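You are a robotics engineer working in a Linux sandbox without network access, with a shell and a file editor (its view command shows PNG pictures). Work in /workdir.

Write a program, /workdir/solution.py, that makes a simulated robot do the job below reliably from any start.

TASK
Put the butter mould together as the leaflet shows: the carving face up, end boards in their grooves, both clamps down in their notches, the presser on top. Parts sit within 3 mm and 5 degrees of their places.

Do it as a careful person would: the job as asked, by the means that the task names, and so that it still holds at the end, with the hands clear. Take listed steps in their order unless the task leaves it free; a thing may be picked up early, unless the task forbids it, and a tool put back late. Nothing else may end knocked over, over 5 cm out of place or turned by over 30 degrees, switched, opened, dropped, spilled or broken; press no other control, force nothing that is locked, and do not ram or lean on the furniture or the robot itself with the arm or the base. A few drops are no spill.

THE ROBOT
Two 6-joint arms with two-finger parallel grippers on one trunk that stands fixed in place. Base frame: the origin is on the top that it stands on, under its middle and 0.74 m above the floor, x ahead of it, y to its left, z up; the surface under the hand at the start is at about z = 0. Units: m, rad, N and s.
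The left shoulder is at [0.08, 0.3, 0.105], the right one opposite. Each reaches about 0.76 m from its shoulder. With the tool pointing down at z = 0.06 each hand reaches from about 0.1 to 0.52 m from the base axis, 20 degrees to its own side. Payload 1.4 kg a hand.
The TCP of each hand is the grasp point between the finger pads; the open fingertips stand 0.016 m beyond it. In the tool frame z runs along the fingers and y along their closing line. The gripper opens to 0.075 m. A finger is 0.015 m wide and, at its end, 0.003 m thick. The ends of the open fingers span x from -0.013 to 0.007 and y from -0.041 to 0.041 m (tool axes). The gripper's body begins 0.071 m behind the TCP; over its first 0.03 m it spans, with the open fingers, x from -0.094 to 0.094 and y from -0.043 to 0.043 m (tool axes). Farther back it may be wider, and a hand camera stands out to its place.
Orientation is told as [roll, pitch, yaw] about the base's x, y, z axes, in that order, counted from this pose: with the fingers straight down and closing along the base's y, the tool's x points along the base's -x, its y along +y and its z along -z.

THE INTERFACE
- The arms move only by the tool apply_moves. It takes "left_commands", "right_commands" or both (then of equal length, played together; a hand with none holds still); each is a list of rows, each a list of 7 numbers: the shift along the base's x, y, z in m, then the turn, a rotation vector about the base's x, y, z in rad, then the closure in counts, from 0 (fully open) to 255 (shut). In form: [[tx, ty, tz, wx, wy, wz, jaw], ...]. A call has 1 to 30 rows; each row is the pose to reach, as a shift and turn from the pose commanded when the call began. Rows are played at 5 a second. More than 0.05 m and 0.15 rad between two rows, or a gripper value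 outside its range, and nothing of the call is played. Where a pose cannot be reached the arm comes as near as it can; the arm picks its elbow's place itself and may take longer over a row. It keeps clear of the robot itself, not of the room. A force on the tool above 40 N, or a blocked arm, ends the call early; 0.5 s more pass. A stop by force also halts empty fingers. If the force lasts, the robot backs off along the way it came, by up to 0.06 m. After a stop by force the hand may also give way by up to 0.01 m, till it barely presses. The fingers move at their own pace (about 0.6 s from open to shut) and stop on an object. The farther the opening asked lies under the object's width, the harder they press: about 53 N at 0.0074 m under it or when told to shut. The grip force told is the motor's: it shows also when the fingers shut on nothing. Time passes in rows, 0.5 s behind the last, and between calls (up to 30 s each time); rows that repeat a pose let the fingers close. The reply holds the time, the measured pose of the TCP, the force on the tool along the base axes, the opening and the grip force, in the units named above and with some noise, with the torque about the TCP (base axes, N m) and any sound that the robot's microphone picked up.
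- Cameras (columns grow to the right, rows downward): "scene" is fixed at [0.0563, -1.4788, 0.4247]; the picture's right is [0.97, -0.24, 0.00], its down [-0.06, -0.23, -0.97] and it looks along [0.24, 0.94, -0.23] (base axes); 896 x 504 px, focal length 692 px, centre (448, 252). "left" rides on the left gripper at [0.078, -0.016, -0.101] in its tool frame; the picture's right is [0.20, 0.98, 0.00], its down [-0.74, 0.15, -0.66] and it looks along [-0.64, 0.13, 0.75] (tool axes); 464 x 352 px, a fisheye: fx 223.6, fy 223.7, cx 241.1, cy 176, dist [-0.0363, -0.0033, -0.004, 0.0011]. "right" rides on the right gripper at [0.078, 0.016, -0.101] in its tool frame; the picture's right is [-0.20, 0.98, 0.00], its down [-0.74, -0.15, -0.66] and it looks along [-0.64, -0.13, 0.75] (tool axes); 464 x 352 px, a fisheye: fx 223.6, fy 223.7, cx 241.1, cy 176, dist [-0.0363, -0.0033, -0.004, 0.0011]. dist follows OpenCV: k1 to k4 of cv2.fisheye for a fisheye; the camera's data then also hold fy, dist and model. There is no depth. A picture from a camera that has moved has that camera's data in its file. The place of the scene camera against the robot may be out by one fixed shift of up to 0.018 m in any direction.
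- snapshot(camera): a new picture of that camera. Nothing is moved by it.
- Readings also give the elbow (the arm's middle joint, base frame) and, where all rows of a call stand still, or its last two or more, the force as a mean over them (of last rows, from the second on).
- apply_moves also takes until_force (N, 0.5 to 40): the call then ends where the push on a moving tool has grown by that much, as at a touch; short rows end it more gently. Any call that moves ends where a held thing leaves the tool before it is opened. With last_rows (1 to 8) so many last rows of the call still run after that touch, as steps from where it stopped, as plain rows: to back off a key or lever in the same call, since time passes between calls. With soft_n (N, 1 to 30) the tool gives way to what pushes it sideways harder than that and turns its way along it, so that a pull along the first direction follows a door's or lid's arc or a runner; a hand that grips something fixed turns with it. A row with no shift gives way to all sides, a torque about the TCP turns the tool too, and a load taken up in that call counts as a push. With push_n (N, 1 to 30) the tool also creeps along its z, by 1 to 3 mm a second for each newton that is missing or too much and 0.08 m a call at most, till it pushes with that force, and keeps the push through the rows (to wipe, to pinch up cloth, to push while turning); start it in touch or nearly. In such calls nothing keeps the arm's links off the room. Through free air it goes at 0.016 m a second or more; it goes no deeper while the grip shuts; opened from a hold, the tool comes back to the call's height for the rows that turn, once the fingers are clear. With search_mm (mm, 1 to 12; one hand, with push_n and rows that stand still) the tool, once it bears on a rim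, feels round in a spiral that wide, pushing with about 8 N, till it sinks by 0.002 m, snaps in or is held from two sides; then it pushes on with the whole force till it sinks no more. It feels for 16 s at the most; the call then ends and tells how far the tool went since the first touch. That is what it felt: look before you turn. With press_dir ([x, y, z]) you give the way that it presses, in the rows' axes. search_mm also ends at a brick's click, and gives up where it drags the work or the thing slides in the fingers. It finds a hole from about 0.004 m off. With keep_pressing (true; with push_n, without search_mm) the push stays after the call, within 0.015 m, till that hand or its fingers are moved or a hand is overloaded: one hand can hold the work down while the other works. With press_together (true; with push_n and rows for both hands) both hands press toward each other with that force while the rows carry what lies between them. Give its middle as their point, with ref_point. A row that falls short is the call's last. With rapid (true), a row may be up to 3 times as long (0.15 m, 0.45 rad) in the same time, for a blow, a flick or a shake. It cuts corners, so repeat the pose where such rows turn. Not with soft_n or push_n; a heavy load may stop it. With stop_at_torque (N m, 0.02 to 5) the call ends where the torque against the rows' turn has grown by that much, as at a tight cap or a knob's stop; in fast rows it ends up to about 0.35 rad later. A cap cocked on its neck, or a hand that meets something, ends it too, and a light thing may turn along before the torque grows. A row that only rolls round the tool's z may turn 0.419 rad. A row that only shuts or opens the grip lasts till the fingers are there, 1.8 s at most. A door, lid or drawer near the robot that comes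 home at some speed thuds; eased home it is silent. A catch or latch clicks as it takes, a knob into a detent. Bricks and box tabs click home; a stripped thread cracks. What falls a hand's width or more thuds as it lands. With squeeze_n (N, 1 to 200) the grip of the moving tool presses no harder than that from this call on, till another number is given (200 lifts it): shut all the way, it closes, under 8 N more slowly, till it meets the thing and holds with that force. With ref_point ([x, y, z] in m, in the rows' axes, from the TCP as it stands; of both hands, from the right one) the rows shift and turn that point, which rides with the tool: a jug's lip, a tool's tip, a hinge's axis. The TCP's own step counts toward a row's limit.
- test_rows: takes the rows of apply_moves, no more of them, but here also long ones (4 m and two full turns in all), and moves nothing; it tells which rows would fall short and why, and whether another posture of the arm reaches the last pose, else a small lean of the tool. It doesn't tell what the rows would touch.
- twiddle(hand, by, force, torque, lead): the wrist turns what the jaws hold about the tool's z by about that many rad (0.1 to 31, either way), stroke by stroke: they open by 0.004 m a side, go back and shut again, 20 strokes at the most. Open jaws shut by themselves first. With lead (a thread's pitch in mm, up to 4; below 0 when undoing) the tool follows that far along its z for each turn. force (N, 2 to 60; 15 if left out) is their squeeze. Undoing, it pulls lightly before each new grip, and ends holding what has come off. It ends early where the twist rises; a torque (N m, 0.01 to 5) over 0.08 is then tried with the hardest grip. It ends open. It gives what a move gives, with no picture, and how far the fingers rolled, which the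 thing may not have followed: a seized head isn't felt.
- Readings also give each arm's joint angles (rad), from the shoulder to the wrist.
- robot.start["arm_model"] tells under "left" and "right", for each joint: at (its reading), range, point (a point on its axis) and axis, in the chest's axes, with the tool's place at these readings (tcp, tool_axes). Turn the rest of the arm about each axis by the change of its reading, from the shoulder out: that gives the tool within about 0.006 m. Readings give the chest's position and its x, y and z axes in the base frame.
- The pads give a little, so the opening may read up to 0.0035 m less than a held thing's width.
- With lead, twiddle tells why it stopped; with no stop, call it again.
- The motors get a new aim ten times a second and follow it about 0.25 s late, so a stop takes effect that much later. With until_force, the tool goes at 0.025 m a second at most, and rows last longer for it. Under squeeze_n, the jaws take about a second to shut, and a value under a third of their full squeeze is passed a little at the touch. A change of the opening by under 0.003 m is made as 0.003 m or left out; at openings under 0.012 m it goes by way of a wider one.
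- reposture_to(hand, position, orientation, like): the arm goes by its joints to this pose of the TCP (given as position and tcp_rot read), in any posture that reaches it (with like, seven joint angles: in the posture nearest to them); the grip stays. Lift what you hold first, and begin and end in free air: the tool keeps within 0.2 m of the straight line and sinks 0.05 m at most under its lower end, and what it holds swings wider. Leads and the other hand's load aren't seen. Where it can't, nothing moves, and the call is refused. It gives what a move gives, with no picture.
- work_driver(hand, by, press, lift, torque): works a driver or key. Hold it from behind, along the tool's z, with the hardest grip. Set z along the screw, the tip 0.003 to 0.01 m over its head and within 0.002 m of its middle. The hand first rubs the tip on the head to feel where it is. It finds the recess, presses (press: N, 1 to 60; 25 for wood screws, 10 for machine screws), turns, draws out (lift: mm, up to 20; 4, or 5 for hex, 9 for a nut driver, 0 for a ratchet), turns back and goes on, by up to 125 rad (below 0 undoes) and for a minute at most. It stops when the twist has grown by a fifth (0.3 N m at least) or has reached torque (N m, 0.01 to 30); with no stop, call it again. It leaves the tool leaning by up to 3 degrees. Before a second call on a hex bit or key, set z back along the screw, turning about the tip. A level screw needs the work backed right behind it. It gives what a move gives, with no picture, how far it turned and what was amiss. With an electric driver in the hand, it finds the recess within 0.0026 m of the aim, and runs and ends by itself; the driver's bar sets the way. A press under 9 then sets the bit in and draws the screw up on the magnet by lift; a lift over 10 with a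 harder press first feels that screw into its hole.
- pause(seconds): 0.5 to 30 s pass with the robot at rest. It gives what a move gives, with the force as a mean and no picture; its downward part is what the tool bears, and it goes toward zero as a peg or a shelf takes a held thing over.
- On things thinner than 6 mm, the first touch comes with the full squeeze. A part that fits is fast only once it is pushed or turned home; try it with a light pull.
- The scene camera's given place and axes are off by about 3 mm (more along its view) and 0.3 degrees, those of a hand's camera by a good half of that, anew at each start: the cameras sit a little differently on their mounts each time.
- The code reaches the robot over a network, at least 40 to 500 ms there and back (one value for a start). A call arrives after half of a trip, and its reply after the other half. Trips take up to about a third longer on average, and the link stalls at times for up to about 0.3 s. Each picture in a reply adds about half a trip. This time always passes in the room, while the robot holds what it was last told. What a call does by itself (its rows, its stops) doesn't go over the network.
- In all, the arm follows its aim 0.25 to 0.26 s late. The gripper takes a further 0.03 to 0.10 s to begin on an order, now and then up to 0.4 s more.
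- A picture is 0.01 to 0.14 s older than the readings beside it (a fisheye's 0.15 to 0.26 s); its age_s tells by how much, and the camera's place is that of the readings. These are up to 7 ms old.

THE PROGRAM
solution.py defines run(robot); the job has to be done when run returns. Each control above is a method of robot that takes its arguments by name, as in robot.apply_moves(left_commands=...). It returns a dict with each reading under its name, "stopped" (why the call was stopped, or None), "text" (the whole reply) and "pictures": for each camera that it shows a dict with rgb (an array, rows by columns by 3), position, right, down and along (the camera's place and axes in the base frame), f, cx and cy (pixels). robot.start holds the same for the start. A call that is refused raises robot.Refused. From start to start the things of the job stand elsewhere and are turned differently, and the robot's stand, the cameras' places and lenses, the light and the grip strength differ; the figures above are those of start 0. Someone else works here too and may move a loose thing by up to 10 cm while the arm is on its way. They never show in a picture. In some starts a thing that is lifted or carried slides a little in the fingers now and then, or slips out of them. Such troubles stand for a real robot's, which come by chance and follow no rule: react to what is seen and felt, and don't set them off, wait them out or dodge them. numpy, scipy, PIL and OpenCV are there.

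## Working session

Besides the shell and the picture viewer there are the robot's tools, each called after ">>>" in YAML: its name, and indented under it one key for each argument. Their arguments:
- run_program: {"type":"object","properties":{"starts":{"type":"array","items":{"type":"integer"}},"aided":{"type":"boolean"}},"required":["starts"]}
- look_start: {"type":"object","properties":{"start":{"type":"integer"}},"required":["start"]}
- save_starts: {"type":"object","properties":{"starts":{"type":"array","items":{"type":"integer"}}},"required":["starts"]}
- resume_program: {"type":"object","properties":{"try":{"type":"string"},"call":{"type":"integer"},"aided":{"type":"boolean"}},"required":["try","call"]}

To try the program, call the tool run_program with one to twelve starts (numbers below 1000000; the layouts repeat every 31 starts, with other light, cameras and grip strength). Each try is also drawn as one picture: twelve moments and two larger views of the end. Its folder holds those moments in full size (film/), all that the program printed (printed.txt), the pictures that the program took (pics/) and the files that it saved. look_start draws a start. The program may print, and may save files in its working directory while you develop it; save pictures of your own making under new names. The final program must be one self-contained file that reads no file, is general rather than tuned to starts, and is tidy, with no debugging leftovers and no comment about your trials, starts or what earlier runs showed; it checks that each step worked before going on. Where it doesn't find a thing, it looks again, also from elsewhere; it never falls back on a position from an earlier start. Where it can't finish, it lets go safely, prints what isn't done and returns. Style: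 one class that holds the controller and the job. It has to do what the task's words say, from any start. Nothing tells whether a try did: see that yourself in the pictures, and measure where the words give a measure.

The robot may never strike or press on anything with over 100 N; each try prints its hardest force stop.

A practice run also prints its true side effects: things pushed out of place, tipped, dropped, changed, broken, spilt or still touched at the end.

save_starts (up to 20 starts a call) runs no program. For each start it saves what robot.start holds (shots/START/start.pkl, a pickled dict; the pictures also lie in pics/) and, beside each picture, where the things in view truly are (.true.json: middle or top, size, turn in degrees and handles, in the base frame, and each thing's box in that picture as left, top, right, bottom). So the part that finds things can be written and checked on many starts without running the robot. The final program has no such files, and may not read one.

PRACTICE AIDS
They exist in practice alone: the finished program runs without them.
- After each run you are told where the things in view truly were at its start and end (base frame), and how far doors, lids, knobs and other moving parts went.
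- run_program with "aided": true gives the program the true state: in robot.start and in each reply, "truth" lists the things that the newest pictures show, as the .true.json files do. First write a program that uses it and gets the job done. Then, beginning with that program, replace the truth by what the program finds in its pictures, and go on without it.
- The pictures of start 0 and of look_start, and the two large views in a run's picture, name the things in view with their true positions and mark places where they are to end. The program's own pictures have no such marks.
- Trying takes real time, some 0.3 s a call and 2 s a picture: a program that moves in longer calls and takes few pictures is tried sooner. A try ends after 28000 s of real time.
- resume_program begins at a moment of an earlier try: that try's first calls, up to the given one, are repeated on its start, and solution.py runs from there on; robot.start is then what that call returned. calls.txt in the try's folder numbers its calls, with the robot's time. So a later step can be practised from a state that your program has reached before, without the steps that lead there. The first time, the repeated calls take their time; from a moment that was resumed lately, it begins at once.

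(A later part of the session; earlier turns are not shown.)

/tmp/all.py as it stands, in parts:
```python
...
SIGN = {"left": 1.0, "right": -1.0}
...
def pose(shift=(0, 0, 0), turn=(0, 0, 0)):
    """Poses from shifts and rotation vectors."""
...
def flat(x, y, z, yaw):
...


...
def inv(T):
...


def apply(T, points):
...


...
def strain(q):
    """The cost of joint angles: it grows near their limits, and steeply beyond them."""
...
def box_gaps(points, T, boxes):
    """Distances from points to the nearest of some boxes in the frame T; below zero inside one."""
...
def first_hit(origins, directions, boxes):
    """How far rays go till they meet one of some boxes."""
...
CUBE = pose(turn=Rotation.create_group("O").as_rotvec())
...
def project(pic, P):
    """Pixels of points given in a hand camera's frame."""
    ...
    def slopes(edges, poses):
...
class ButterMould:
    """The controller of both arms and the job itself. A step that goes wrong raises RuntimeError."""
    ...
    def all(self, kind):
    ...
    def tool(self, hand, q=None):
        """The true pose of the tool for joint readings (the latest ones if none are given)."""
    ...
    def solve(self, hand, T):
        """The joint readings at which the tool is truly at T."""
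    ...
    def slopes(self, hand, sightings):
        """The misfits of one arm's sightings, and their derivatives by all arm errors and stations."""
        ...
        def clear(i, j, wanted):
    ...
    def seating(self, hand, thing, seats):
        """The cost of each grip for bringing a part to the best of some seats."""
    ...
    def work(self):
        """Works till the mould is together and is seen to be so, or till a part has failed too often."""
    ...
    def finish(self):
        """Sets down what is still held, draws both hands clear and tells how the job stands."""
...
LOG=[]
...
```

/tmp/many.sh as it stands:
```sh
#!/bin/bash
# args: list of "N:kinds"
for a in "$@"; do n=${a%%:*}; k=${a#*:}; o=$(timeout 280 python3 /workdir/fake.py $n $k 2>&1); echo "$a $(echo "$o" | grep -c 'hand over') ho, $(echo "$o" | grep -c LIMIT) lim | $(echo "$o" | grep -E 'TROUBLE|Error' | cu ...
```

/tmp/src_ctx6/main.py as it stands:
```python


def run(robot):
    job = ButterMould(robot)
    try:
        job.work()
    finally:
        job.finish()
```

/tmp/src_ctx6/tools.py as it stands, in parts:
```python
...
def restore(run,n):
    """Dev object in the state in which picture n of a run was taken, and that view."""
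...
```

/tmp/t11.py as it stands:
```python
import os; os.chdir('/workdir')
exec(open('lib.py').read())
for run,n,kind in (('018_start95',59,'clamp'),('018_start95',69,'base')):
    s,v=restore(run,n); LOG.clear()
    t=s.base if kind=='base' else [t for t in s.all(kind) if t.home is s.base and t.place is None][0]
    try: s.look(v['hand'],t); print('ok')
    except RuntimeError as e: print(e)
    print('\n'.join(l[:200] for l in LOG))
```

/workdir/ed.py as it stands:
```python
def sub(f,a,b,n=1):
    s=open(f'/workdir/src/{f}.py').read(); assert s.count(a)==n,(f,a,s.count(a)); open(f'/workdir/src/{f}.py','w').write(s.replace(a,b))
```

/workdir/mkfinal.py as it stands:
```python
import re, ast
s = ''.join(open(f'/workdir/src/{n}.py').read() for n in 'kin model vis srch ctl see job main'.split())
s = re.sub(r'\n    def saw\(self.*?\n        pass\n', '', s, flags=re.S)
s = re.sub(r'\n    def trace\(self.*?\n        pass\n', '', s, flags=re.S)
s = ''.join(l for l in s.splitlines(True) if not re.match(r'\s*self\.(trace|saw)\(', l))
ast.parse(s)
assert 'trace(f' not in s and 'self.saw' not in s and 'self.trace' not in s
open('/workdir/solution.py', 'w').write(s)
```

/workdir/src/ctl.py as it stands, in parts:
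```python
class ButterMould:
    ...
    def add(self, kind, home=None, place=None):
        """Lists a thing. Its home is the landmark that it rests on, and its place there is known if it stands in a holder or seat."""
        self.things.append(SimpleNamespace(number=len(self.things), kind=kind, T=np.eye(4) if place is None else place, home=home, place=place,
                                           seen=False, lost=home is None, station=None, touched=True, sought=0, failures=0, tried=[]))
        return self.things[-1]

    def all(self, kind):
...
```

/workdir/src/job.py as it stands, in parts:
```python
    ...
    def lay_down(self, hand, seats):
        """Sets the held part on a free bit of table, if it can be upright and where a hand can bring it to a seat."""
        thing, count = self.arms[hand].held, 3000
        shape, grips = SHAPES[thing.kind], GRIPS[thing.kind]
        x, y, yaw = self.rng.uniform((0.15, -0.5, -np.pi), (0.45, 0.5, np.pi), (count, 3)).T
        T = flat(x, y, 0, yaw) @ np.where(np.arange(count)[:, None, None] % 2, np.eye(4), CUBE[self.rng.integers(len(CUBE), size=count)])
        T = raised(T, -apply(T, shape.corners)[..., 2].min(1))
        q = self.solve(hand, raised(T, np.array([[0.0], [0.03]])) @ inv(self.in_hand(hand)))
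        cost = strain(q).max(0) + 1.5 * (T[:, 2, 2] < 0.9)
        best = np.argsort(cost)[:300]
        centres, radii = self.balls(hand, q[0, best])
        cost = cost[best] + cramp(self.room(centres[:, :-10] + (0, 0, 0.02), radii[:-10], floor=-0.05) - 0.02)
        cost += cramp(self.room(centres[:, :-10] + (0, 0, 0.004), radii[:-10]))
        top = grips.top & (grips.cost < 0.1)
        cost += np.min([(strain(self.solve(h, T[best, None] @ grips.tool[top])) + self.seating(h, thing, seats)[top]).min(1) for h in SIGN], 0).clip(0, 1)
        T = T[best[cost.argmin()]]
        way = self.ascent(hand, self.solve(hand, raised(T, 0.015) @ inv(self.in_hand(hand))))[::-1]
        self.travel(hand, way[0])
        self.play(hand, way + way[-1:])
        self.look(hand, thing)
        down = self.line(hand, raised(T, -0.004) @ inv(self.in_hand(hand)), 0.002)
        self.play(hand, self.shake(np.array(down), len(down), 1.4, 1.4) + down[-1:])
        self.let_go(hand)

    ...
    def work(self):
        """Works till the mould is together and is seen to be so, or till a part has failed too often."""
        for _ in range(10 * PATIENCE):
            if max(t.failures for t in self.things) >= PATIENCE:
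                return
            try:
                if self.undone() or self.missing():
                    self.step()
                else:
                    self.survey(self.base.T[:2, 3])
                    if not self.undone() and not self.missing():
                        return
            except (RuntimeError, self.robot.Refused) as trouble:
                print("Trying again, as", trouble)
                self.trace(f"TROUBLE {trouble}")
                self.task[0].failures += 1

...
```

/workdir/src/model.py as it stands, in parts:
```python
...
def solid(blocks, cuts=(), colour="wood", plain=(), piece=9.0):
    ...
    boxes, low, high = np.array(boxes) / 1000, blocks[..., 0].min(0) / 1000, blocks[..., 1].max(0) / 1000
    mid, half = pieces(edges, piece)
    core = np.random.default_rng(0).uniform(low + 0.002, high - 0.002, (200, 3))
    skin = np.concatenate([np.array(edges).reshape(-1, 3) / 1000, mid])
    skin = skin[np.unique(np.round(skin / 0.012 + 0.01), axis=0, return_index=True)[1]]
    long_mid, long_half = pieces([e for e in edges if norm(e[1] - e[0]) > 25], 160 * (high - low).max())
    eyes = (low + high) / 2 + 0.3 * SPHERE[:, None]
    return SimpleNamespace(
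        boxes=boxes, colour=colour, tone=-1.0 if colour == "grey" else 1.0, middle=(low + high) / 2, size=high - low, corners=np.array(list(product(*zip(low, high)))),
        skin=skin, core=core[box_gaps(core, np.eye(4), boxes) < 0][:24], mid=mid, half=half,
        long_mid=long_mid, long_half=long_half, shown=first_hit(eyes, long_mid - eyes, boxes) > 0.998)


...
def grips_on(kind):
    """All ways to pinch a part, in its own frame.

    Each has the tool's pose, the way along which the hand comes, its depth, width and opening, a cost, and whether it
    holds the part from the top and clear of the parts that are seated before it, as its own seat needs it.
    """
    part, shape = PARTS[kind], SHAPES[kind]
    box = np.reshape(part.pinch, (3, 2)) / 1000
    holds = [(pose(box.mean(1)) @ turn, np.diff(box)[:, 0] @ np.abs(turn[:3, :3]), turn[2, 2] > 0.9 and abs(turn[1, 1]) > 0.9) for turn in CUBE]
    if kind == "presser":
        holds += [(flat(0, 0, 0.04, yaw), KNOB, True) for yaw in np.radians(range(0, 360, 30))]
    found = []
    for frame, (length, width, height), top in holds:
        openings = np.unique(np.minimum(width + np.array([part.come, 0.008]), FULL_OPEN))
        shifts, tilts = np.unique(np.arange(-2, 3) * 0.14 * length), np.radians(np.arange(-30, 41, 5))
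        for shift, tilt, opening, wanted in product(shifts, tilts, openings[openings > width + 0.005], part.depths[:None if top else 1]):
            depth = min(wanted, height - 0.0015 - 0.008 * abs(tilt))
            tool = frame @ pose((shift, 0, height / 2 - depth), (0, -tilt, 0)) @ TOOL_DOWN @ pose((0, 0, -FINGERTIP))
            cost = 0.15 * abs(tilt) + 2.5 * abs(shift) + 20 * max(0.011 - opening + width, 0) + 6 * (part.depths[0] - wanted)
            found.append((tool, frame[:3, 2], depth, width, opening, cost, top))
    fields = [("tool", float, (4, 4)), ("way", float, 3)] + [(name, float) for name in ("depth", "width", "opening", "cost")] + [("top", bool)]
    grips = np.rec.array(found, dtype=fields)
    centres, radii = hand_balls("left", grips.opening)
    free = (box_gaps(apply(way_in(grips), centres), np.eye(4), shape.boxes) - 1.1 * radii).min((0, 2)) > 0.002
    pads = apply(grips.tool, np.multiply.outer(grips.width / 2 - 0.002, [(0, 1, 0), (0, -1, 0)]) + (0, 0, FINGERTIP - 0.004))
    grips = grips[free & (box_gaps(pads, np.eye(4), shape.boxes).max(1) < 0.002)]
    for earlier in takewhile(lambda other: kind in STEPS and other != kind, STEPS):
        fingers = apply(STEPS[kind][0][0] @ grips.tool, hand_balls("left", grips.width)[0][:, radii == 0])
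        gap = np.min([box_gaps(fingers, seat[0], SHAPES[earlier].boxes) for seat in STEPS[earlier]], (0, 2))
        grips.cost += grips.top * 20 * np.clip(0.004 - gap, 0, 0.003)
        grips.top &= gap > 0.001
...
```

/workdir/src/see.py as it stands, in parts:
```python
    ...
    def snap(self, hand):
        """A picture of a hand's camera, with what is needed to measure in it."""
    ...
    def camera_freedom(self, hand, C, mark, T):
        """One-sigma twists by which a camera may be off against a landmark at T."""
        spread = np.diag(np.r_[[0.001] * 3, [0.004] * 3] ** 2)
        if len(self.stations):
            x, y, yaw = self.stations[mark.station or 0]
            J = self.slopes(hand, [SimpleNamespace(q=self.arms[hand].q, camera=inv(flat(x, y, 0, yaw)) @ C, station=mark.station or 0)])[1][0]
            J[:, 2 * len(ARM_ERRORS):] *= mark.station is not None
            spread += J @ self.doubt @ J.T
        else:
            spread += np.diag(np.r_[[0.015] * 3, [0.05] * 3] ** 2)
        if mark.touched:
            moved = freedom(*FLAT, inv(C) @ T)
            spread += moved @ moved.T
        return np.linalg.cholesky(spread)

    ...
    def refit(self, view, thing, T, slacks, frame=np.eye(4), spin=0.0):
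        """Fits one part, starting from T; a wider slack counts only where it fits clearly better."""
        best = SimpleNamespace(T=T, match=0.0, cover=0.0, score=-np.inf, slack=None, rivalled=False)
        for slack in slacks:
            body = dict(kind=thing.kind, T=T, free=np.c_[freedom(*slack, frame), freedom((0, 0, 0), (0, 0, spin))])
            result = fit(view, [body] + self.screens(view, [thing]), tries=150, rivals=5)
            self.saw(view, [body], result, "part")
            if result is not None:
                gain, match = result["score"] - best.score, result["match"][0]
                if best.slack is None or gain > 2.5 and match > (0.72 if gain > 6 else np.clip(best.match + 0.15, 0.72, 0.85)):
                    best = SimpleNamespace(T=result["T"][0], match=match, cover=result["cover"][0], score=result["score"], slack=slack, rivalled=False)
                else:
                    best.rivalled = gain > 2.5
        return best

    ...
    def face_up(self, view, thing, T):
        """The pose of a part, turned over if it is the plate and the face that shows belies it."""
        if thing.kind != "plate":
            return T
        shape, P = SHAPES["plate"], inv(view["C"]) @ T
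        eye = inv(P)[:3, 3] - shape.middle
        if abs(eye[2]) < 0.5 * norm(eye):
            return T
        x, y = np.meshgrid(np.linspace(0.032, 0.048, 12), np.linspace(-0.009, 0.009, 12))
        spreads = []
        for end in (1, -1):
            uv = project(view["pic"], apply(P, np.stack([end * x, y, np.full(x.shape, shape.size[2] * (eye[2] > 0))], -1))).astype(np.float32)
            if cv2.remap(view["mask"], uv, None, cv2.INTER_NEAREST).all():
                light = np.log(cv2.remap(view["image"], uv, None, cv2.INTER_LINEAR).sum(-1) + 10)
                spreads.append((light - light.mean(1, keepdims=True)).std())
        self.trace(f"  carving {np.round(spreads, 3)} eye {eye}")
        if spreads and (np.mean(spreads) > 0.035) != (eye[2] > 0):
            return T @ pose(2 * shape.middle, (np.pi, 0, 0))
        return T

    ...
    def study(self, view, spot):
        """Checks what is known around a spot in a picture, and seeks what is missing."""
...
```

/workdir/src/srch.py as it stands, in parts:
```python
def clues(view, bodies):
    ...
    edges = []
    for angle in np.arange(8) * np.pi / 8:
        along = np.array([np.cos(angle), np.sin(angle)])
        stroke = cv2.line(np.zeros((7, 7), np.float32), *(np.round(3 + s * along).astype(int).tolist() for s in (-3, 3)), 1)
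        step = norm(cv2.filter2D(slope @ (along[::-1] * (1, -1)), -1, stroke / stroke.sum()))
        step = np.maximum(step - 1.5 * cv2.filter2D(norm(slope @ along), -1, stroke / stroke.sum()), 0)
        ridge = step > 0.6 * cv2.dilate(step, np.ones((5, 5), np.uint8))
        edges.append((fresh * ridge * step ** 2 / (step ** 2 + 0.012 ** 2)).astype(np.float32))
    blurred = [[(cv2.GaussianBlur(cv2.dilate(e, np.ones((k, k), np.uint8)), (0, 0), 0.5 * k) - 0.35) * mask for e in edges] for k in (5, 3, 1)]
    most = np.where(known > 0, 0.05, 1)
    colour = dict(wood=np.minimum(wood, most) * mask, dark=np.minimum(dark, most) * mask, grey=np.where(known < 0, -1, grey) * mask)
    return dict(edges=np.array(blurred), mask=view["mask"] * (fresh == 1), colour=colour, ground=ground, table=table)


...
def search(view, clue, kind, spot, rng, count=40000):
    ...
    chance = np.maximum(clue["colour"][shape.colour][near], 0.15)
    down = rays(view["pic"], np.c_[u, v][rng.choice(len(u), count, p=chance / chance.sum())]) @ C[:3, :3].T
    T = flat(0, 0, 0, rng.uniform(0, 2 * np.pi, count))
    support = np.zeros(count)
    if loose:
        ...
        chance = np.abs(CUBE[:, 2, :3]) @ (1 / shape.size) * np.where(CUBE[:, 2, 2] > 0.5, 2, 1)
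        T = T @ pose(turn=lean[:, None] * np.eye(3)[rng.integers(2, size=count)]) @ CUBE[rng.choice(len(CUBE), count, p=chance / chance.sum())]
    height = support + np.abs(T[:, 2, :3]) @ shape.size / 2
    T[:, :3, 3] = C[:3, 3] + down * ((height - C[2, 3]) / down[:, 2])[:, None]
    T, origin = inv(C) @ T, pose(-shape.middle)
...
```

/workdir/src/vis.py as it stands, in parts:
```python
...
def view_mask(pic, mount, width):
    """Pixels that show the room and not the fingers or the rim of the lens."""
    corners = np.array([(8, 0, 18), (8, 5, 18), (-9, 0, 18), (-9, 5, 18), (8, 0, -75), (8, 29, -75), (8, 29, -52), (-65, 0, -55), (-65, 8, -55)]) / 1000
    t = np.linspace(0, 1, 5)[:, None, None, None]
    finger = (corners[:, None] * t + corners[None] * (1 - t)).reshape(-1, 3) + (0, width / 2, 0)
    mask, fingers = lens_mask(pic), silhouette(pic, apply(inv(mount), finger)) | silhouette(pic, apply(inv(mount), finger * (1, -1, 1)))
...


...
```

```bash
cd /workdir && cat > /tmp/e4.py <<'EOF'
from ed import sub
sub('model', '''        boxes=boxes, colour=colour, tone=-1.0 if colour == "grey" else 1.0, middle=(low + high) / 2, size=high - low, corners=np.array(list(product(*zip(low, high)))),
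        skin=skin, core=core[box_gaps(core, np.eye(4), boxes) < 0][:24], mid=mid, half=half,
        long_mid=long_mid, long_half=long_half, shown=first_hit(eyes, long_mid - eyes, boxes) > 0.998)
''', '''        boxes=boxes, colour=colour, tone=-1.0 if colour == "grey" else 1.0, middle=(low + high) / 2, size=high - low,
        corners=np.array(list(product(*zip(low, high)))), skin=skin, core=core[box_gaps(core, np.eye(4), boxes) < 0][:24],
        mid=mid, half=half, long_mid=long_mid, long_half=long_half, shown=first_hit(eyes, long_mid - eyes, boxes) > 0.998)
''')
sub('model', '''    holds = [(pose(box.mean(1)) @ turn, np.diff(box)[:, 0] @ np.abs(turn[:3, :3]), turn[2, 2] > 0.9 and abs(turn[1, 1]) > 0.9) for turn in CUBE]
''', '''    middle, size = pose(box.mean(1)), box[:, 1] - box[:, 0]
    holds = [(middle @ turn, size @ np.abs(turn[:3, :3]), turn[2, 2] > 0.9 and abs(turn[1, 1]) > 0.9) for turn in CUBE]
''')
sub('model', '''    fields = [("tool", float, (4, 4)), ("way", float, 3)] + [(name, float) for name in ("depth", "width", "opening", "cost")] + [("top", bool)]
    grips = np.rec.array(found, dtype=fields)
''', '''    numbers = [(name, float) for name in ("depth", "width", "opening", "cost")]
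    grips = np.rec.array(found, dtype=[("tool", float, (4, 4)), ("way", float, 3), *numbers, ("top", bool)])
''')
sub('vis', '''    corners = np.array([(8, 0, 18), (8, 5, 18), (-9, 0, 18), (-9, 5, 18), (8, 0, -75), (8, 29, -75), (8, 29, -52), (-65, 0, -55), (-65, 8, -55)]) / 1000
''', '''    corners = np.array([(8, 0, 18), (8, 5, 18), (-9, 0, 18), (-9, 5, 18),
                        (8, 0, -75), (8, 29, -75), (8, 29, -52), (-65, 0, -55), (-65, 8, -55)]) / 1000
''')
sub('srch', '''    blurred = [[(cv2.GaussianBlur(cv2.dilate(e, np.ones((k, k), np.uint8)), (0, 0), 0.5 * k) - 0.35) * mask for e in edges] for k in (5, 3, 1)]
''', '''    blurred = [[cv2.GaussianBlur(cv2.dilate(e, np.ones((k, k), np.uint8)), (0, 0), 0.5 * k) for e in edges] for k in (5, 3, 1)]
''')
sub('srch', '''dict(edges=np.array(blurred), mask''', '''dict(edges=(np.array(blurred) - 0.35) * mask, mask''')
sub('srch', '''        T = T @ pose(turn=lean[:, None] * np.eye(3)[rng.integers(2, size=count)]) @ CUBE[rng.choice(len(CUBE), count, p=chance / chance.sum())]
''', '''        T = T @ pose(turn=lean[:, None] * np.eye(3)[rng.integers(2, size=count)])
        T = T @ CUBE[rng.choice(len(CUBE), count, p=chance / chance.sum())]
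''')
sub('ctl', '''        self.things.append(SimpleNamespace(number=len(self.things), kind=kind, T=np.eye(4) if place is None else place, home=home, place=place,
                                           seen=False, lost=home is None, station=None, touched=True, sought=0, failures=0, tried=[]))
''', '''        self.things.append(SimpleNamespace(
            number=len(self.things), kind=kind, T=np.eye(4) if place is None else place, home=home, place=place,
            seen=False, lost=home is None, station=None, touched=True, sought=0, failures=0, tried=[]))
''')
sub('see', '''            J = self.slopes(hand, [SimpleNamespace(q=self.arms[hand].q, camera=inv(flat(x, y, 0, yaw)) @ C, station=mark.station or 0)])[1][0]
''', '''            sighting = SimpleNamespace(q=self.arms[hand].q, camera=inv(flat(x, y, 0, yaw)) @ C, station=mark.station or 0)
            J = self.slopes(hand, [sighting])[1][0]
''')
sub('see', '''                gain, match = result["score"] - best.score, result["match"][0]
                if best.slack is None or gain > 2.5 and match > (0.72 if gain > 6 else np.clip(best.match + 0.15, 0.72, 0.85)):
                    best = SimpleNamespace(T=result["T"][0], match=match, cover=result["cover"][0], score=result["score"], slack=slack, rivalled=False)
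''', '''                gain, match, cover = result["score"] - best.score, result["match"][0], result["cover"][0]
                if best.slack is None or gain > 2.5 and match > (0.72 if gain > 6 else np.clip(best.match + 0.15, 0.72, 0.85)):
                    best = SimpleNamespace(T=result["T"][0], match=match, cover=cover, score=result["score"], slack=slack, rivalled=False)
''')
sub('see', '''            uv = project(view["pic"], apply(P, np.stack([end * x, y, np.full(x.shape, shape.size[2] * (eye[2] > 0))], -1))).astype(np.float32)
''', '''            patch = np.stack([end * x, y, np.full(x.shape, shape.size[2] * (eye[2] > 0))], -1)
            uv = project(view["pic"], apply(P, patch)).astype(np.float32)
''')
sub('job', '''        cost += np.min([(strain(self.solve(h, T[best, None] @ grips.tool[top])) + self.seating(h, thing, seats)[top]).min(1) for h in SIGN], 0).clip(0, 1)
''', '''        onward = [strain(self.solve(h, T[best, None] @ grips.tool[top])) + self.seating(h, thing, seats)[top] for h in SIGN]
        cost += np.min(onward, (0, 2)).clip(0, 1)
''')
sub('job', '''            except (RuntimeError, self.robot.Refused) as trouble:
                print("Trying again, as", trouble)''', '''            except (RuntimeError, ValueError, self.robot.Refused) as trouble:
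                print("Trying again, as", trouble)''')
sub('job', '''                except (RuntimeError, self.robot.Refused) as trouble:
                    print("Trouble in clearing away:", trouble)''', '''                except (RuntimeError, ValueError, self.robot.Refused) as trouble:
                    print("Trouble in clearing away:", trouble)''')
open('/workdir/src/main.py','w').write('''

def run(robot):
    job = ButterMould(robot)
    try:
        job.work()
    except Exception as error:
        print("Giving up, as", repr(error))
    job.finish()
''')
EOF
python3 -c "import sys; sys.path.insert(0,'.'); exec(open('/tmp/e4.py').read())" && ./mk.sh kin model vis srch ctl see job dev exp7 && (/tmp/many.sh 21:side,end,clamp & /tmp/many.sh 14:plate,side,end; wait); python3 /tmp/t11.py | cut -c1-120; python3 - <<'EOF'
import os; os.chdir('/workdir')
exec(open('lib.py').read())
s,v=restore('018_start95',66); LOG.clear()
s.study(s.snap(v['hand']), s.all('presser')[0].T[:2,3]); print('\n'.join(l[:160] for l in LOG))
EOF
python3 mkfinal.py; python3 lint.py
```

```text
14:plate,side,end 2 ho, 0 lim |  The butter mould is together. calls 174 pics 0 t 440.60000000000036 cpu 27 
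21:side,end,clamp 6 ho, 0 lim |       3 TROUBLE the hands cannot meet at the clamp ; The butter mould is together. calls 173 pics 0 t 433.30000000000035 cpu 40 
ok
  fit 0 pic 60 call 1 right base:0.95/80 side:0.97/38 side:0.93/35 end:0.99/9 end:0.93/8 clamp:0.91/40 plate:0.84/15 s 1
  fit 1 pic 60 call 1 right clamp:0.70/34 s 7.1 d [-0.06  0.31 -0.23  0.14 -0.13  0.16]
  fit 2 pic 60 call 1 right clamp:0.70/34 s 7.2 d [ 0.22  0.43 -1.09  0.44 -0.13  0.2 ]
ok
  fit 0 pic 70 call 1 right presser:0.77/41 s 11.0 d [ 0.21  0.35 -2.11  0.25 -0.19  2.03]
  fit 1 pic 70 call 1 right presser:0.80/40 s 17.2 d [-0.03 -0.66 -3.3  -0.22  0.4   2.  ]
  slid [-0.03 -0.66 -3.3  -0.22  0.4   2.  ] @ 1
  fit 2 pic 70 call 1 right base:0.86/36 side:0.58/20 side:1.00/2 end:0.57/0 end:0.00/0 clamp:0.88/9 clamp:0.76/18 plate
  fit 3 pic 70 call 1 right base:0.85/36 side:1.00/2 end:0.76/1 end:0.00/0 clamp:0.89/9 clamp:0.76/18 plate:0.00/0 s 28.
  fit 0 pic 67 call 1 right tray:0.92/39 s 30.6 d [-0.09  0.86  0.56 -0.17  0.04 -0.08]
  presser? match 1.00 cover 24 score 24 colour 0.93 room 2 @ 1
FOUND presser [ 351.08 -372.08   11.48   -0.91   -2.03   88.35] @ 1
unused field rack 257
unused field rack 270
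```

>>> run_program:
  starts: [100,101,102,103,104,105,106,107,108,109]

```text
start 100: the program ran to its end; ended at 621 s after 240 calls; force stops 0; side effects: none; picture: runs/019_start100/film.png
truly, at the start (base frame, m): butter mould base middle [0.248, -0.098, 0.014], turned 159.0 degrees; grooved mould side middle [0.227, 0.224, 0.042], turned 102.0 degrees; mould end board middle [0.362, 0.312, 0.037], turned -78.0 degrees; mould clamp middle [0.18, -0.419, 0.034], turned -90.0 degrees; grooved mould side middle [0.296, 0.239, 0.042], turned 102.0 degrees; mould end board middle [0.386, 0.199, 0.037], turned -78.0 degrees; mould clamp middle [0.18, -0.551, 0.034], turned -90.0 degrees; carved print plate middle [0.313, -0.344, 0.015], turned 73.0 degrees; butter presser middle [0.358, -0.485, 0.038], turned -90.0 degrees; mould side board middle [0.32, 0.244, 0.009], turned -78.0 degrees; mould presser board middle [0.28, -0.485, 0.008], turned -90.0 degrees; butter mould leaflet middle [0.534, -0.551, 0.133], turned -90.0 degrees; linen napkin middle [0.831, -0.262, 0.14], its own corners [[0.673, -0.417, 0.141], [0.975, -0.419, 0.14], [0.983, -0.116, 0.142], [0.681, -0.113, 0.14]], 100% lying open
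truly, at the end (base frame, m): butter mould base middle [0.193, -0.051, 0.014], turned 179.0 degrees; grooved mould side middle [0.194, -0.017, 0.046], turned 179.0 degrees; mould end board middle [0.254, -0.052, 0.051], turned -91.0 degrees; mould clamp middle [0.272, -0.052, 0.068], turned 89.0 degrees; grooved mould side middle [0.193, -0.086, 0.046], turned -1.0 degrees; mould end board middle [0.133, -0.051, 0.051], turned -91.0 degrees; mould clamp middle [0.116, -0.05, 0.068], turned 89.0 degrees; carved print plate middle [0.194, -0.051, 0.03], turned -1.0 degrees; butter presser middle [0.195, -0.05, 0.098], turned -1.0 degrees; mould presser board middle [0.28, -0.485, 0.008], turned -90.0 degrees; mould side board middle [0.32, 0.244, 0.009], turned -78.0 degrees; butter mould leaflet middle [0.534, -0.551, 0.133], turned -90.0 degrees; small blue t-shirt middle [0.225, -0.745, 0.035], its own corners (two of the hem, then the upper outer ends) [[0.158, -0.745, 0.002], [0.213, -0.742, 0.002], [0.259, -0.84, 0.001], [0.171, -0.668, 0.001]], the middle of its top edge [0.33, -0.757, 0.004], 21% lying open
The butter mould is together.

start 101: the program ran to its end; ended at 682 s after 270 calls; force stops 0; side effects: none; picture: runs/019_start101/film.png
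truly, at the start (base frame, m): butter mould base middle [0.24, -0.055, 0.014], turned 174.0 degrees; grooved mould side middle [0.295, 0.234, 0.042], turned 99.0 degrees; mould end board middle [0.433, 0.316, 0.037], turned -81.0 degrees; mould clamp middle [0.28, -0.269, 0.034], turned -90.0 degrees; grooved mould side middle [0.364, 0.246, 0.042], turned 99.0 degrees; mould end board middle [0.452, 0.202, 0.037], turned -81.0 degrees; mould clamp middle [0.28, -0.401, 0.034], turned -90.0 degrees; carved print plate middle [0.334, -0.424, 0.016], turned 91.0 degrees; butter presser middle [0.458, -0.335, 0.038], turned -90.0 degrees; mould side board middle [0.388, 0.25, 0.009], turned -81.0 degrees; mould presser board middle [0.38, -0.335, 0.008], turned -90.0 degrees; butter mould leaflet middle [0.633, -0.393, 0.133], turned -90.0 degrees; small blue t-shirt middle [0.325, -0.595, 0.035], its own corners (two of the hem, then the upper outer ends) [[0.258, -0.595, 0.002], [0.313, -0.592, 0.002], [0.359, -0.69, 0.001], [0.271, -0.518, 0.001]], the middle of its top edge [0.43, -0.607, 0.004], 21% lying open
truly, at the end (base frame, m): butter mould base middle [0.183, -0.016, 0.014], turned -179.0 degrees; grooved mould side middle [0.182, 0.018, 0.046], turned -179.0 degrees; mould clamp middle [0.105, -0.018, 0.068], turned -89.0 degrees; grooved mould side middle [0.184, -0.051, 0.046], turned 1.0 degrees; mould clamp middle [0.261, -0.015, 0.068], turned 91.0 degrees; butter presser middle [0.184, -0.015, 0.098], turned 1.0 degrees; small blue t-shirt middle [0.325, -0.595, 0.035], its own corners (two of the hem, then the upper outer ends) [[0.258, -0.595, 0.002], [0.313, -0.592, 0.002], [0.359, -0.69, 0.001], [0.271, -0.518, 0.001]], the middle of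 its top edge [0.43, -0.607, 0.004], 21% lying open; mould presser board middle [0.381, -0.335, 0.008], turned -90.0 degrees; mould side board middle [0.387, 0.25, 0.009], turned -81.0 degrees; butter mould leaflet middle [0.633, -0.393, 0.133], turned -90.0 degrees
Trying again, as the clamp is not where it was
Trying again, as the clamp is not where it was
The butter mould is together.

start 102: the program ran to its end; ended at 597 s after 251 calls; force stops 0; side effects: none; picture: runs/019_start102/film.png
truly, at the start (base frame, m): butter mould base middle [0.306, 0.24, 0.014], turned 70.0 degrees; grooved mould side middle [0.317, 0.563, 0.042], turned 102.0 degrees; mould end board middle [0.452, 0.65, 0.037], turned -78.0 degrees; mould clamp middle [0.28, -0.069, 0.034], turned -90.0 degrees; grooved mould side middle [0.386, 0.578, 0.042], turned 102.0 degrees; mould end board middle [0.476, 0.537, 0.037], turned -78.0 degrees; mould clamp middle [0.28, -0.201, 0.034], turned -90.0 degrees; carved print plate middle [0.355, -0.135, 0.016], turned -90.0 degrees; butter presser middle [0.458, -0.135, 0.038], turned -90.0 degrees; small blue t-shirt middle [0.325, -0.395, 0.035], its own corners (two of the hem, then the upper outer ends) [[0.258, -0.395, 0.002], [0.313, -0.392, 0.002], [0.359, -0.49, 0.001], [0.271, -0.318, 0.001]], the middle of its top edge [0.43, -0.407, 0.004], 21% lying open; mould presser board middle [0.38, -0.135, 0.008], turned -90.0 degrees; mould side board middle [0.41, 0.583, 0.009], turned -78.0 degrees; butter mould leaflet middle [0.631, -0.221, 0.133], turned -90.0 degrees
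truly, at the end (base frame, m): butter mould base middle [0.305, 0.24, 0.014], turned 71.0 degrees; grooved mould side middle [0.338, 0.229, 0.046], turned 71.0 degrees; mould clamp middle [0.28, 0.166, 0.068], turned -19.0 degrees; grooved mould side middle [0.272, 0.251, 0.046], turned -109.0 degrees; mould end board middle [0.286, 0.183, 0.051], turned 161.0 degrees; mould clamp middle [0.33, 0.314, 0.068], turned -19.0 degrees; butter presser middle [0.305, 0.241, 0.098], turned -108.0 degrees; small blue t-shirt middle [0.325, -0.395, 0.035], its own corners (two of the hem, then the upper outer ends) [[0.258, -0.395, 0.002], [0.313, -0.392, 0.002], [0.359, -0.49, 0.001], [0.271, -0.318, 0.001]], the middle of its top edge [0.43, -0.407, 0.004], 21% lying open; mould side board middle [0.411, 0.583, 0.009], turned -78.0 degrees; mould presser board middle [0.38, -0.135, 0.008], turned -90.0 degrees; butter mould leaflet middle [0.631, -0.221, 0.133], turned -90.0 degrees
Trying again, as the fingers met something on their way to the clamp
Trying again, as the presser lies otherwise than was thought
The butter mould is together.

start 103: the program ran to its end; ended at 616 s after 275 calls; force stops 0; side effects: none; picture: runs/019_start103/film.png
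truly, at the start (base frame, m): butter mould base middle [0.247, 0.219, 0.014], turned 28.0 degrees; grooved mould side middle [0.27, 0.549, 0.042], turned 86.0 degrees; mould end board middle [0.423, 0.598, 0.037], turned -94.0 degrees; mould clamp middle [0.23, -0.119, 0.034], turned -90.0 degrees; grooved mould side middle [0.34, 0.545, 0.042], turned 86.0 degrees; mould end board middle [0.416, 0.482, 0.037], turned -94.0 degrees; mould clamp middle [0.23, -0.251, 0.034], turned -90.0 degrees; carved print plate middle [0.322, -0.051, 0.016], turned 20.0 degrees; butter presser middle [0.408, -0.185, 0.038], turned -90.0 degrees; mould presser board middle [0.33, -0.185, 0.008], turned -90.0 degrees; butter mould leaflet middle [0.577, -0.26, 0.133], turned -90.0 degrees; small blue t-shirt middle [0.275, -0.445, 0.035], its own corners (two of the hem, then the upper outer ends) [[0.208, -0.445, 0.002], [0.263, -0.442, 0.002], [0.309, -0.54, 0.001], [0.221, -0.368, 0.001]], the middle of its top edge [0.38, -0.457, 0.004], 21% lying open; mould side board middle [0.365, 0.543, 0.009], turned -94.0 degrees; blue welcome box left front ear middle [0.125, 0.547, -0.191], turned to -0.0 degrees (shut 90.0, open 0.0); blue welcome box front wall middle [0.124, 0.44, -0.191], turned to -0.0 degrees (shut 90.0, open 0.0); blue welcome box right front ear middle [0.125, 0.333, -0.191], turned to -0.0 degrees (shut 90.0, open 0.0)
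truly, at the end (base frame, m): butter mould base middle [0.191, 0.078, 0.014], turned 15.0 degrees; grooved mould side middle [0.182, 0.111, 0.046], turned -165.0 degrees; mould clamp middle [0.266, 0.098, 0.068], turned -75.0 degrees; grooved mould side middle [0.199, 0.044, 0.046], turned 15.0 degrees; mould clamp middle [0.115, 0.057, 0.068], turned -75.0 degrees; butter presser middle [0.191, 0.077, 0.098], turned 15.0 degrees; small blue t-shirt middle [0.275, -0.445, 0.035], its own corners (two of the hem, then the upper outer ends) [[0.208, -0.445, 0.002], [0.263, -0.442, 0.002], [0.309, -0.54, 0.001], [0.221, -0.368, 0.001]], the middle of its top edge [0.38, -0.457, 0.004], 21% lying open; mould side board middle [0.363, 0.543, 0.009], turned -94.0 degrees; mould presser board middle [0.33, -0.185, 0.008], turned -90.0 degrees; butter mould leaflet middle [0.577, -0.26, 0.133], turned -90.0 degrees; blue welcome box front wall middle [0.124, 0.44, -0.191], turned to -0.0 degrees (shut 90.0, open 0.0); blue welcome box right front ear middle [0.125, 0.333, -0.191], turned to -0.0 degrees (shut 90.0, open 0.0); blue welcome box left front ear middle [0.125, 0.547, -0.191], turned to -0.0 degrees (shut 90.0, open 0.0)
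truly, parts that move: blue welcome box left front ear turns from 90 (shut) to 0 (open) degrees: -0 at the start, -0 to -0 on the way, -0 at the end; blue welcome box front wall turns from 90 (shut) to 0 (open) degrees: -0 at the start, -0 to -0 on the way, -0 at the end; blue welcome box right front ear turns from 90 (shut) to 0 (open) degrees: -0 at the start, -0 to -0 on the way, -0 at the end
Trying again, as the presser is not where it was
Trying again, as the presser slipped out of the right hand
The butter mould is together.

start 104: the program ran to its end; ended at 653 s after 271 calls; force stops 0; side effects: none; picture: runs/019_start104/film.png
truly, at the start (base frame, m): butter mould base middle [0.252, -0.078, 0.014], turned 162.0 degrees; grooved mould side middle [0.222, 0.243, 0.042], turned 115.0 degrees; mould end board middle [0.332, 0.36, 0.037], turned -65.0 degrees; mould clamp middle [0.18, -0.369, 0.034], turned -90.0 degrees; grooved mould side middle [0.285, 0.273, 0.042], turned 115.0 degrees; mould end board middle [0.382, 0.255, 0.037], turned -65.0 degrees; mould clamp middle [0.18, -0.501, 0.034], turned -90.0 degrees; carved print plate middle [0.316, -0.508, 0.016], turned 128.0 degrees; butter presser middle [0.278, -0.293, 0.037], turned -149.0 degrees; mould side board middle [0.307, 0.284, 0.009], turned -65.0 degrees; mould presser board middle [0.28, -0.435, 0.008], turned -90.0 degrees; butter mould leaflet middle [0.527, -0.51, 0.133], turned -90.0 degrees; linen napkin middle [0.831, -0.212, 0.14], its own corners [[0.673, -0.367, 0.141], [0.975, -0.369, 0.14], [0.983, -0.066, 0.142], [0.681, -0.063, 0.14]], 100% lying open; small blue t-shirt middle [0.225, -0.695, 0.035], its own corners (two of the hem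, then the upper outer ends) [[0.158, -0.695, 0.002], [0.213, -0.692, 0.002], [0.259, -0.79, 0.001], [0.171, -0.618, 0.001]], the middle of its top edge [0.33, -0.707, 0.004], 21% lying open
truly, at the end (base frame, m): butter mould base middle [0.205, -0.042, 0.014], turned -178.0 degrees; grooved mould side middle [0.204, -0.008, 0.046], turned -178.0 degrees; mould end board middle [0.145, -0.045, 0.051], turned -88.0 degrees; mould clamp middle [0.127, -0.045, 0.068], turned 92.0 degrees; grooved mould side middle [0.206, -0.077, 0.046], turned 2.0 degrees; mould end board middle [0.265, -0.04, 0.051], turned -88.0 degrees; mould clamp middle [0.283, -0.04, 0.068], turned 92.0 degrees; carved print plate middle [0.205, -0.042, 0.03], turned -178.0 degrees; butter presser middle [0.205, -0.042, 0.098], turned -178.0 degrees; mould presser board middle [0.28, -0.435, 0.008], turned -90.0 degrees; mould side board middle [0.307, 0.284, 0.009], turned -65.0 degrees; butter mould leaflet middle [0.527, -0.51, 0.133], turned -90.0 degrees; small blue t-shirt middle [0.225, -0.695, 0.035], its own corners (two of the hem, then the upper outer ends) [[0.158, -0.695, 0.002], [0.213, -0.692, 0.002], [0.259, -0.79, 0.001], [0.171, -0.618, 0.001]], the middle of its top edge [0.33, -0.707, 0.004], 21% lying open
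Trying again, as the base lies otherwise than was thought
The butter mould is together.

start 105: the program ran to its end; ended at 599 s after 250 calls; force stops 0; side effects: none; picture: runs/019_start105/film.png
truly, at the start (base frame, m): butter mould base middle [0.3, -0.163, 0.014], turned -97.0 degrees; grooved mould side middle [0.309, 0.251, 0.042], turned 88.0 degrees; mould end board middle [0.462, 0.303, 0.037], turned -92.0 degrees; mould clamp middle [0.28, -0.369, 0.034], turned -90.0 degrees; grooved mould side middle [0.379, 0.248, 0.042], turned 88.0 degrees; mould end board middle [0.457, 0.187, 0.037], turned -92.0 degrees; mould clamp middle [0.28, -0.501, 0.034], turned -90.0 degrees; carved print plate middle [0.355, -0.435, 0.016], turned -90.0 degrees; butter presser middle [0.458, -0.435, 0.038], turned -90.0 degrees; mould side board middle [0.404, 0.247, 0.009], turned -92.0 degrees; mould presser board middle [0.38, -0.435, 0.008], turned -90.0 degrees; butter mould leaflet middle [0.627, -0.51, 0.133], turned -90.0 degrees; small blue t-shirt middle [0.325, -0.695, 0.035], its own corners (two of the hem, then the upper outer ends) [[0.258, -0.695, 0.002], [0.313, -0.692, 0.002], [0.359, -0.79, 0.001], [0.271, -0.618, 0.001]], the middle of its top edge [0.43, -0.707, 0.004], 21% lying open
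truly, at the end (base frame, m): butter mould base middle [0.182, -0.084, 0.014], turned 179.0 degrees; grooved mould side middle [0.182, -0.119, 0.046], turned 0.0 degrees; mould end board middle [0.122, -0.084, 0.051], turned 90.0 degrees; mould clamp middle [0.104, -0.084, 0.068], turned 90.0 degrees; grooved mould side middle [0.182, -0.05, 0.046], turned 180.0 degrees; mould end board middle [0.242, -0.085, 0.051], turned -90.0 degrees; mould clamp middle [0.26, -0.085, 0.068], turned 90.0 degrees; carved print plate middle [0.182, -0.084, 0.03], turned 0.0 degrees; butter presser middle [0.183, -0.084, 0.098], turned 0.0 degrees; mould presser board middle [0.38, -0.435, 0.008], turned -90.0 degrees; mould side board middle [0.404, 0.247, 0.009], turned -92.0 degrees; small blue t-shirt middle [0.325, -0.695, 0.035], its own corners (two of the hem, then the upper outer ends) [[0.258, -0.695, 0.002], [0.313, -0.692, 0.002], [0.359, -0.79, 0.001], [0.271, -0.618, 0.001]], the middle of its top edge [0.43, -0.707, 0.004], 21% lying open; butter mould leaflet middle [0.627, -0.51, 0.133], turned -90.0 degrees
The butter mould is together.

start 106: the program ran to its end; ended at 564 s after 245 calls; force stops 0; side effects: none; picture: runs/019_start106/film.png
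truly, at the start (base frame, m): butter mould base middle [0.178, -0.096, 0.014], turned 61.0 degrees; grooved mould side middle [0.251, 0.253, 0.042], turned 108.0 degrees; mould end board middle [0.376, 0.354, 0.037], turned -72.0 degrees; mould clamp middle [0.23, -0.369, 0.034], turned -90.0 degrees; grooved mould side middle [0.318, 0.274, 0.042], turned 108.0 degrees; mould end board middle [0.411, 0.244, 0.037], turned -72.0 degrees; mould clamp middle [0.23, -0.501, 0.034], turned -90.0 degrees; carved print plate middle [0.304, -0.394, 0.016], turned 68.0 degrees; butter presser middle [0.408, -0.435, 0.038], turned -90.0 degrees; mould side board middle [0.341, 0.282, 0.009], turned -72.0 degrees; mould presser board middle [0.33, -0.435, 0.008], turned -90.0 degrees; butter mould leaflet middle [0.577, -0.51, 0.133], turned -90.0 degrees; small blue t-shirt middle [0.275, -0.695, 0.035], its own corners (two of the hem, then the upper outer ends) [[0.208, -0.695, 0.002], [0.263, -0.692, 0.002], [0.309, -0.79, 0.001], [0.221, -0.618, 0.001]], the middle of its top edge [0.38, -0.707, 0.004], 21% lying open
truly, at the end (base frame, m): butter mould base middle [0.189, -0.066, 0.014], turned 0.0 degrees; grooved mould side middle [0.189, -0.101, 0.046], turned 0.0 degrees; mould end board middle [0.129, -0.067, 0.051], turned -90.0 degrees; mould clamp middle [0.111, -0.067, 0.068], turned 90.0 degrees; grooved mould side middle [0.189, -0.031, 0.046], turned -180.0 degrees; mould end board middle [0.249, -0.066, 0.051], turned -90.0 degrees; mould clamp middle [0.267, -0.065, 0.068], turned 90.0 degrees; carved print plate middle [0.189, -0.066, 0.03], turned 0.0 degrees; butter presser middle [0.189, -0.065, 0.098], turned 0.0 degrees; mould presser board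 middle [0.33, -0.435, 0.008], turned -90.0 degrees; mould side board middle [0.341, 0.282, 0.009], turned -72.0 degrees; small blue t-shirt middle [0.275, -0.695, 0.035], its own corners (two of the hem, then the upper outer ends) [[0.208, -0.695, 0.002], [0.263, -0.692, 0.002], [0.309, -0.79, 0.001], [0.221, -0.618, 0.001]], the middle of its top edge [0.38, -0.707, 0.004], 21% lying open; butter mould leaflet middle [0.577, -0.51, 0.133], turned -90.0 degrees
The butter mould is together.

start 107: the program ran to its end; ended at 550 s after 250 calls; force stops 0; side effects: none; picture: runs/019_start107/film.png
truly, at the start (base frame, m): butter mould base middle [0.306, -0.131, 0.014], turned 79.0 degrees; grooved mould side middle [0.305, 0.271, 0.042], turned 77.0 degrees; mould end board middle [0.465, 0.293, 0.037], turned -103.0 degrees; mould clamp middle [0.28, -0.369, 0.034], turned -90.0 degrees; grooved mould side middle [0.373, 0.255, 0.042], turned 77.0 degrees; mould end board middle [0.438, 0.18, 0.037], turned -103.0 degrees; mould clamp middle [0.28, -0.501, 0.034], turned -90.0 degrees; carved print plate middle [0.366, -0.351, 0.016], turned 165.0 degrees; butter presser middle [0.461, -0.513, 0.038], turned 84.0 degrees; mould side board middle [0.398, 0.249, 0.009], turned -103.0 degrees; mould presser board middle [0.38, -0.435, 0.008], turned -90.0 degrees; butter mould leaflet middle [0.627, -0.51, 0.133], turned -90.0 degrees; small blue t-shirt middle [0.325, -0.695, 0.035], its own corners (two of the hem, then the upper outer ends) [[0.258, -0.695, 0.002], [0.313, -0.692, 0.002], [0.359, -0.79, 0.001], [0.271, -0.618, 0.001]], the middle of its top edge [0.43, -0.707, 0.004], 21% lying open
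truly, at the end (base frame, m): butter mould base middle [0.21, -0.043, 0.014], turned -180.0 degrees; grooved mould side middle [0.21, -0.077, 0.046], turned 0.0 degrees; mould end board middle [0.27, -0.042, 0.051], turned 90.0 degrees; mould clamp middle [0.132, -0.042, 0.068], turned -90.0 degrees; grooved mould side middle [0.21, -0.008, 0.046], turned -180.0 degrees; mould end board middle [0.149, -0.043, 0.051], turned -90.0 degrees; mould clamp middle [0.288, -0.042, 0.068], turned 90.0 degrees; carved print plate middle [0.21, -0.043, 0.03], turned -180.0 degrees; butter presser middle [0.209, -0.042, 0.098], turned 180.0 degrees; mould presser board middle [0.38, -0.435, 0.008], turned -90.0 degrees; mould side board middle [0.398, 0.249, 0.009], turned -103.0 degrees; small blue t-shirt middle [0.325, -0.695, 0.035], its own corners (two of the hem, then the upper outer ends) [[0.258, -0.695, 0.002], [0.313, -0.692, 0.002], [0.359, -0.79, 0.001], [0.271, -0.618, 0.001]], the middle of its top edge [0.43, -0.707, 0.004], 21% lying open; butter mould leaflet middle [0.627, -0.51, 0.133], turned -90.0 degrees
The butter mould is together.

start 108: the program ran to its end; ended at 631 s after 268 calls; force stops 0; side effects: none; picture: runs/019_start108/film.png
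truly, at the start (base frame, m): butter mould base middle [0.308, 0.221, 0.014], turned -25.0 degrees; grooved mould side middle [0.316, 0.502, 0.042], turned 89.0 degrees; mould end board middle [0.467, 0.556, 0.037], turned -91.0 degrees; mould clamp middle [0.278, -0.171, 0.034], turned -91.0 degrees; grooved mould side middle [0.386, 0.5, 0.042], turned 89.0 degrees; mould end board middle [0.464, 0.44, 0.037], turned -91.0 degrees; mould clamp middle [0.276, -0.303, 0.034], turned -91.0 degrees; carved print plate middle [0.375, -0.12, 0.016], turned 173.0 degrees; butter presser middle [0.419, -0.273, 0.038], turned 147.0 degrees; mould presser board middle [0.377, -0.239, 0.008], turned -91.0 degrees; butter mould leaflet middle [0.627, -0.31, 0.133], turned -90.0 degrees; small blue t-shirt middle [0.325, -0.495, 0.035], its own corners (two of the hem, then the upper outer ends) [[0.258, -0.495, 0.002], [0.313, -0.492, 0.002], [0.359, -0.59, 0.001], [0.271, -0.418, 0.001]], the middle of its top edge [0.43, -0.507, 0.004], 21% lying open; mould side board middle [0.411, 0.499, 0.009], turned -91.0 degrees
truly, at the end (base frame, m): butter mould base middle [0.273, 0.033, 0.014], turned -147.0 degrees; grooved mould side middle [0.292, 0.004, 0.046], turned 33.0 degrees; mould end board middle [0.223, 0.0, 0.051], turned 123.0 degrees; mould clamp middle [0.339, 0.076, 0.068], turned -57.0 degrees; grooved mould side middle [0.254, 0.062, 0.046], turned -147.0 degrees; mould end board middle [0.324, 0.066, 0.051], turned 123.0 degrees; mould clamp middle [0.208, -0.009, 0.068], turned -57.0 degrees; carved print plate middle [0.273, 0.033, 0.03], turned -147.0 degrees; butter presser middle [0.274, 0.034, 0.098], turned -147.0 degrees; small blue t-shirt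 middle [0.325, -0.495, 0.035], its own corners (two of the hem, then the upper outer ends) [[0.258, -0.495, 0.002], [0.313, -0.492, 0.002], [0.359, -0.59, 0.001], [0.271, -0.418, 0.001]], the middle of its top edge [0.43, -0.507, 0.004], 21% lying open; mould side board middle [0.409, 0.499, 0.009], turned -91.0 degrees; mould presser board middle [0.377, -0.239, 0.008], turned -91.0 degrees; butter mould leaflet middle [0.627, -0.31, 0.133], turned -90.0 degrees
The butter mould is together.

start 109: the program ran to its end; ended at 666 s after 257 calls; force stops 0; side effects: none; picture: runs/019_start109/film.png
truly, at the start (base frame, m): butter mould base middle [0.29, -0.111, 0.014], turned -21.0 degrees; grooved mould side middle [0.257, 0.24, 0.042], turned 88.0 degrees; mould end board middle [0.409, 0.293, 0.037], turned -92.0 degrees; mould clamp middle [0.23, -0.419, 0.034], turned -90.0 degrees; grooved mould side middle [0.327, 0.238, 0.042], turned 88.0 degrees; mould end board middle [0.405, 0.178, 0.037], turned -92.0 degrees; mould clamp middle [0.23, -0.551, 0.034], turned -90.0 degrees; carved print plate middle [0.339, -0.345, 0.015], turned -132.0 degrees; butter presser middle [0.408, -0.485, 0.038], turned -90.0 degrees; mould side board middle [0.352, 0.237, 0.009], turned -92.0 degrees; mould presser board middle [0.33, -0.485, 0.008], turned -90.0 degrees; butter mould leaflet middle [0.579, -0.551, 0.133], turned -90.0 degrees; welcome goods board middle [0.6, 0.28, -0.188], turned -90.0 degrees
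truly, at the end (base frame, m): butter mould base middle [0.22, -0.028, 0.014], turned 13.0 degrees; grooved mould side middle [0.213, 0.005, 0.046], turned -167.0 degrees; mould end board middle [0.279, -0.015, 0.051], turned 103.0 degrees; mould clamp middle [0.296, -0.011, 0.068], turned 103.0 degrees; grooved mould side middle [0.228, -0.062, 0.046], turned 13.0 degrees; mould end board middle [0.162, -0.042, 0.051], turned -77.0 degrees; carved print plate middle [0.22, -0.028, 0.03], turned -167.0 degrees; butter presser middle [0.221, -0.027, 0.098], turned 13.0 degrees; mould presser board middle [0.33, -0.485, 0.008], turned -90.0 degrees; mould side board middle [0.352, 0.237, 0.009], turned -92.0 degrees; small blue t-shirt middle [0.275, -0.745, 0.035], its own corners (two of the hem, then the upper outer ends) [[0.208, -0.745, 0.002], [0.263, -0.742, 0.002], [0.309, -0.84, 0.001], [0.221, -0.668, 0.001]], the middle of its top edge [0.38, -0.757, 0.004], 21% lying open; butter mould leaflet middle [0.579, -0.551, 0.133], turned -90.0 degrees
The butter mould is together.
```

```bash
cd /workdir && ls runs/019_start101 && ls runs/019_start101/pics | tail -8 && python3 - <<'EOF'
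import glob,cv2,numpy as np
rows=[]
for n in (101,102,103,109):
    fs=sorted(glob.glob(f'/workdir/runs/019_start{n}/pics/*.png'))
    print(n,len(fs),[f.split('/')[-1] for f in fs[-10:]])
EOF
```

```text
calls.txt
film
film.png
pics
printed.txt
solution.py
305_right.json
305_right.png
309_right.json
309_right.png
312_right.json
312_right.png
314_right.json
314_right.png
101 81 ['283_right.png', '286_right.png', '289_right.png', '291_right.png', '298_right.png', '300_right.png', '305_right.png', '309_right.png', '312_right.png', '314_right.png']
102 75 ['261_left.png', '263_left.png', '265_left.png', '268_left.png', '274_left.png', '276_left.png', '282_left.png', '285_left.png', '288_left.png', '290_left.png']
103 76 ['277_right.png', '287_right.png', '289_right.png', '291_right.png', '300_right.png', '302_right.png', '307_right.png', '310_right.png', '314_right.png', '317_left.png']
109 74 ['268_right.png', '272_right.png', '275_right.png', '277_right.png', '285_right.png', '287_right.png', '292_right.png', '295_right.png', '298_right.png', '301_right.png']
```

```bash
cd /workdir && cat > lastpics.py <<'EOF'
import glob,cv2,sys,numpy as np
rows=[]
for run in sys.argv[2:]:
    fs=sorted(glob.glob(f'/workdir/runs/{run}/pics/*.png'))
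    row=[]
    for i in eval(sys.argv[1]):
        im=cv2.imread(fs[i])[:256,20:460]; im=(255*(im/255.)**0.7).astype(np.uint8)
        cv2.putText(im,run[4:]+' '+fs[i].split('/')[-1],(5,15),0,0.45,(255,255,255),1,cv2.LINE_AA); row.append(im)
    rows.append(np.hstack(row))
cv2.imwrite('/workdir/v/a.png',np.vstack(rows))
EOF
python3 lastpics.py '(-9,-8,-1)' 019_start101 019_start102 019_start103 019_start109
```

```text
(no output)
```

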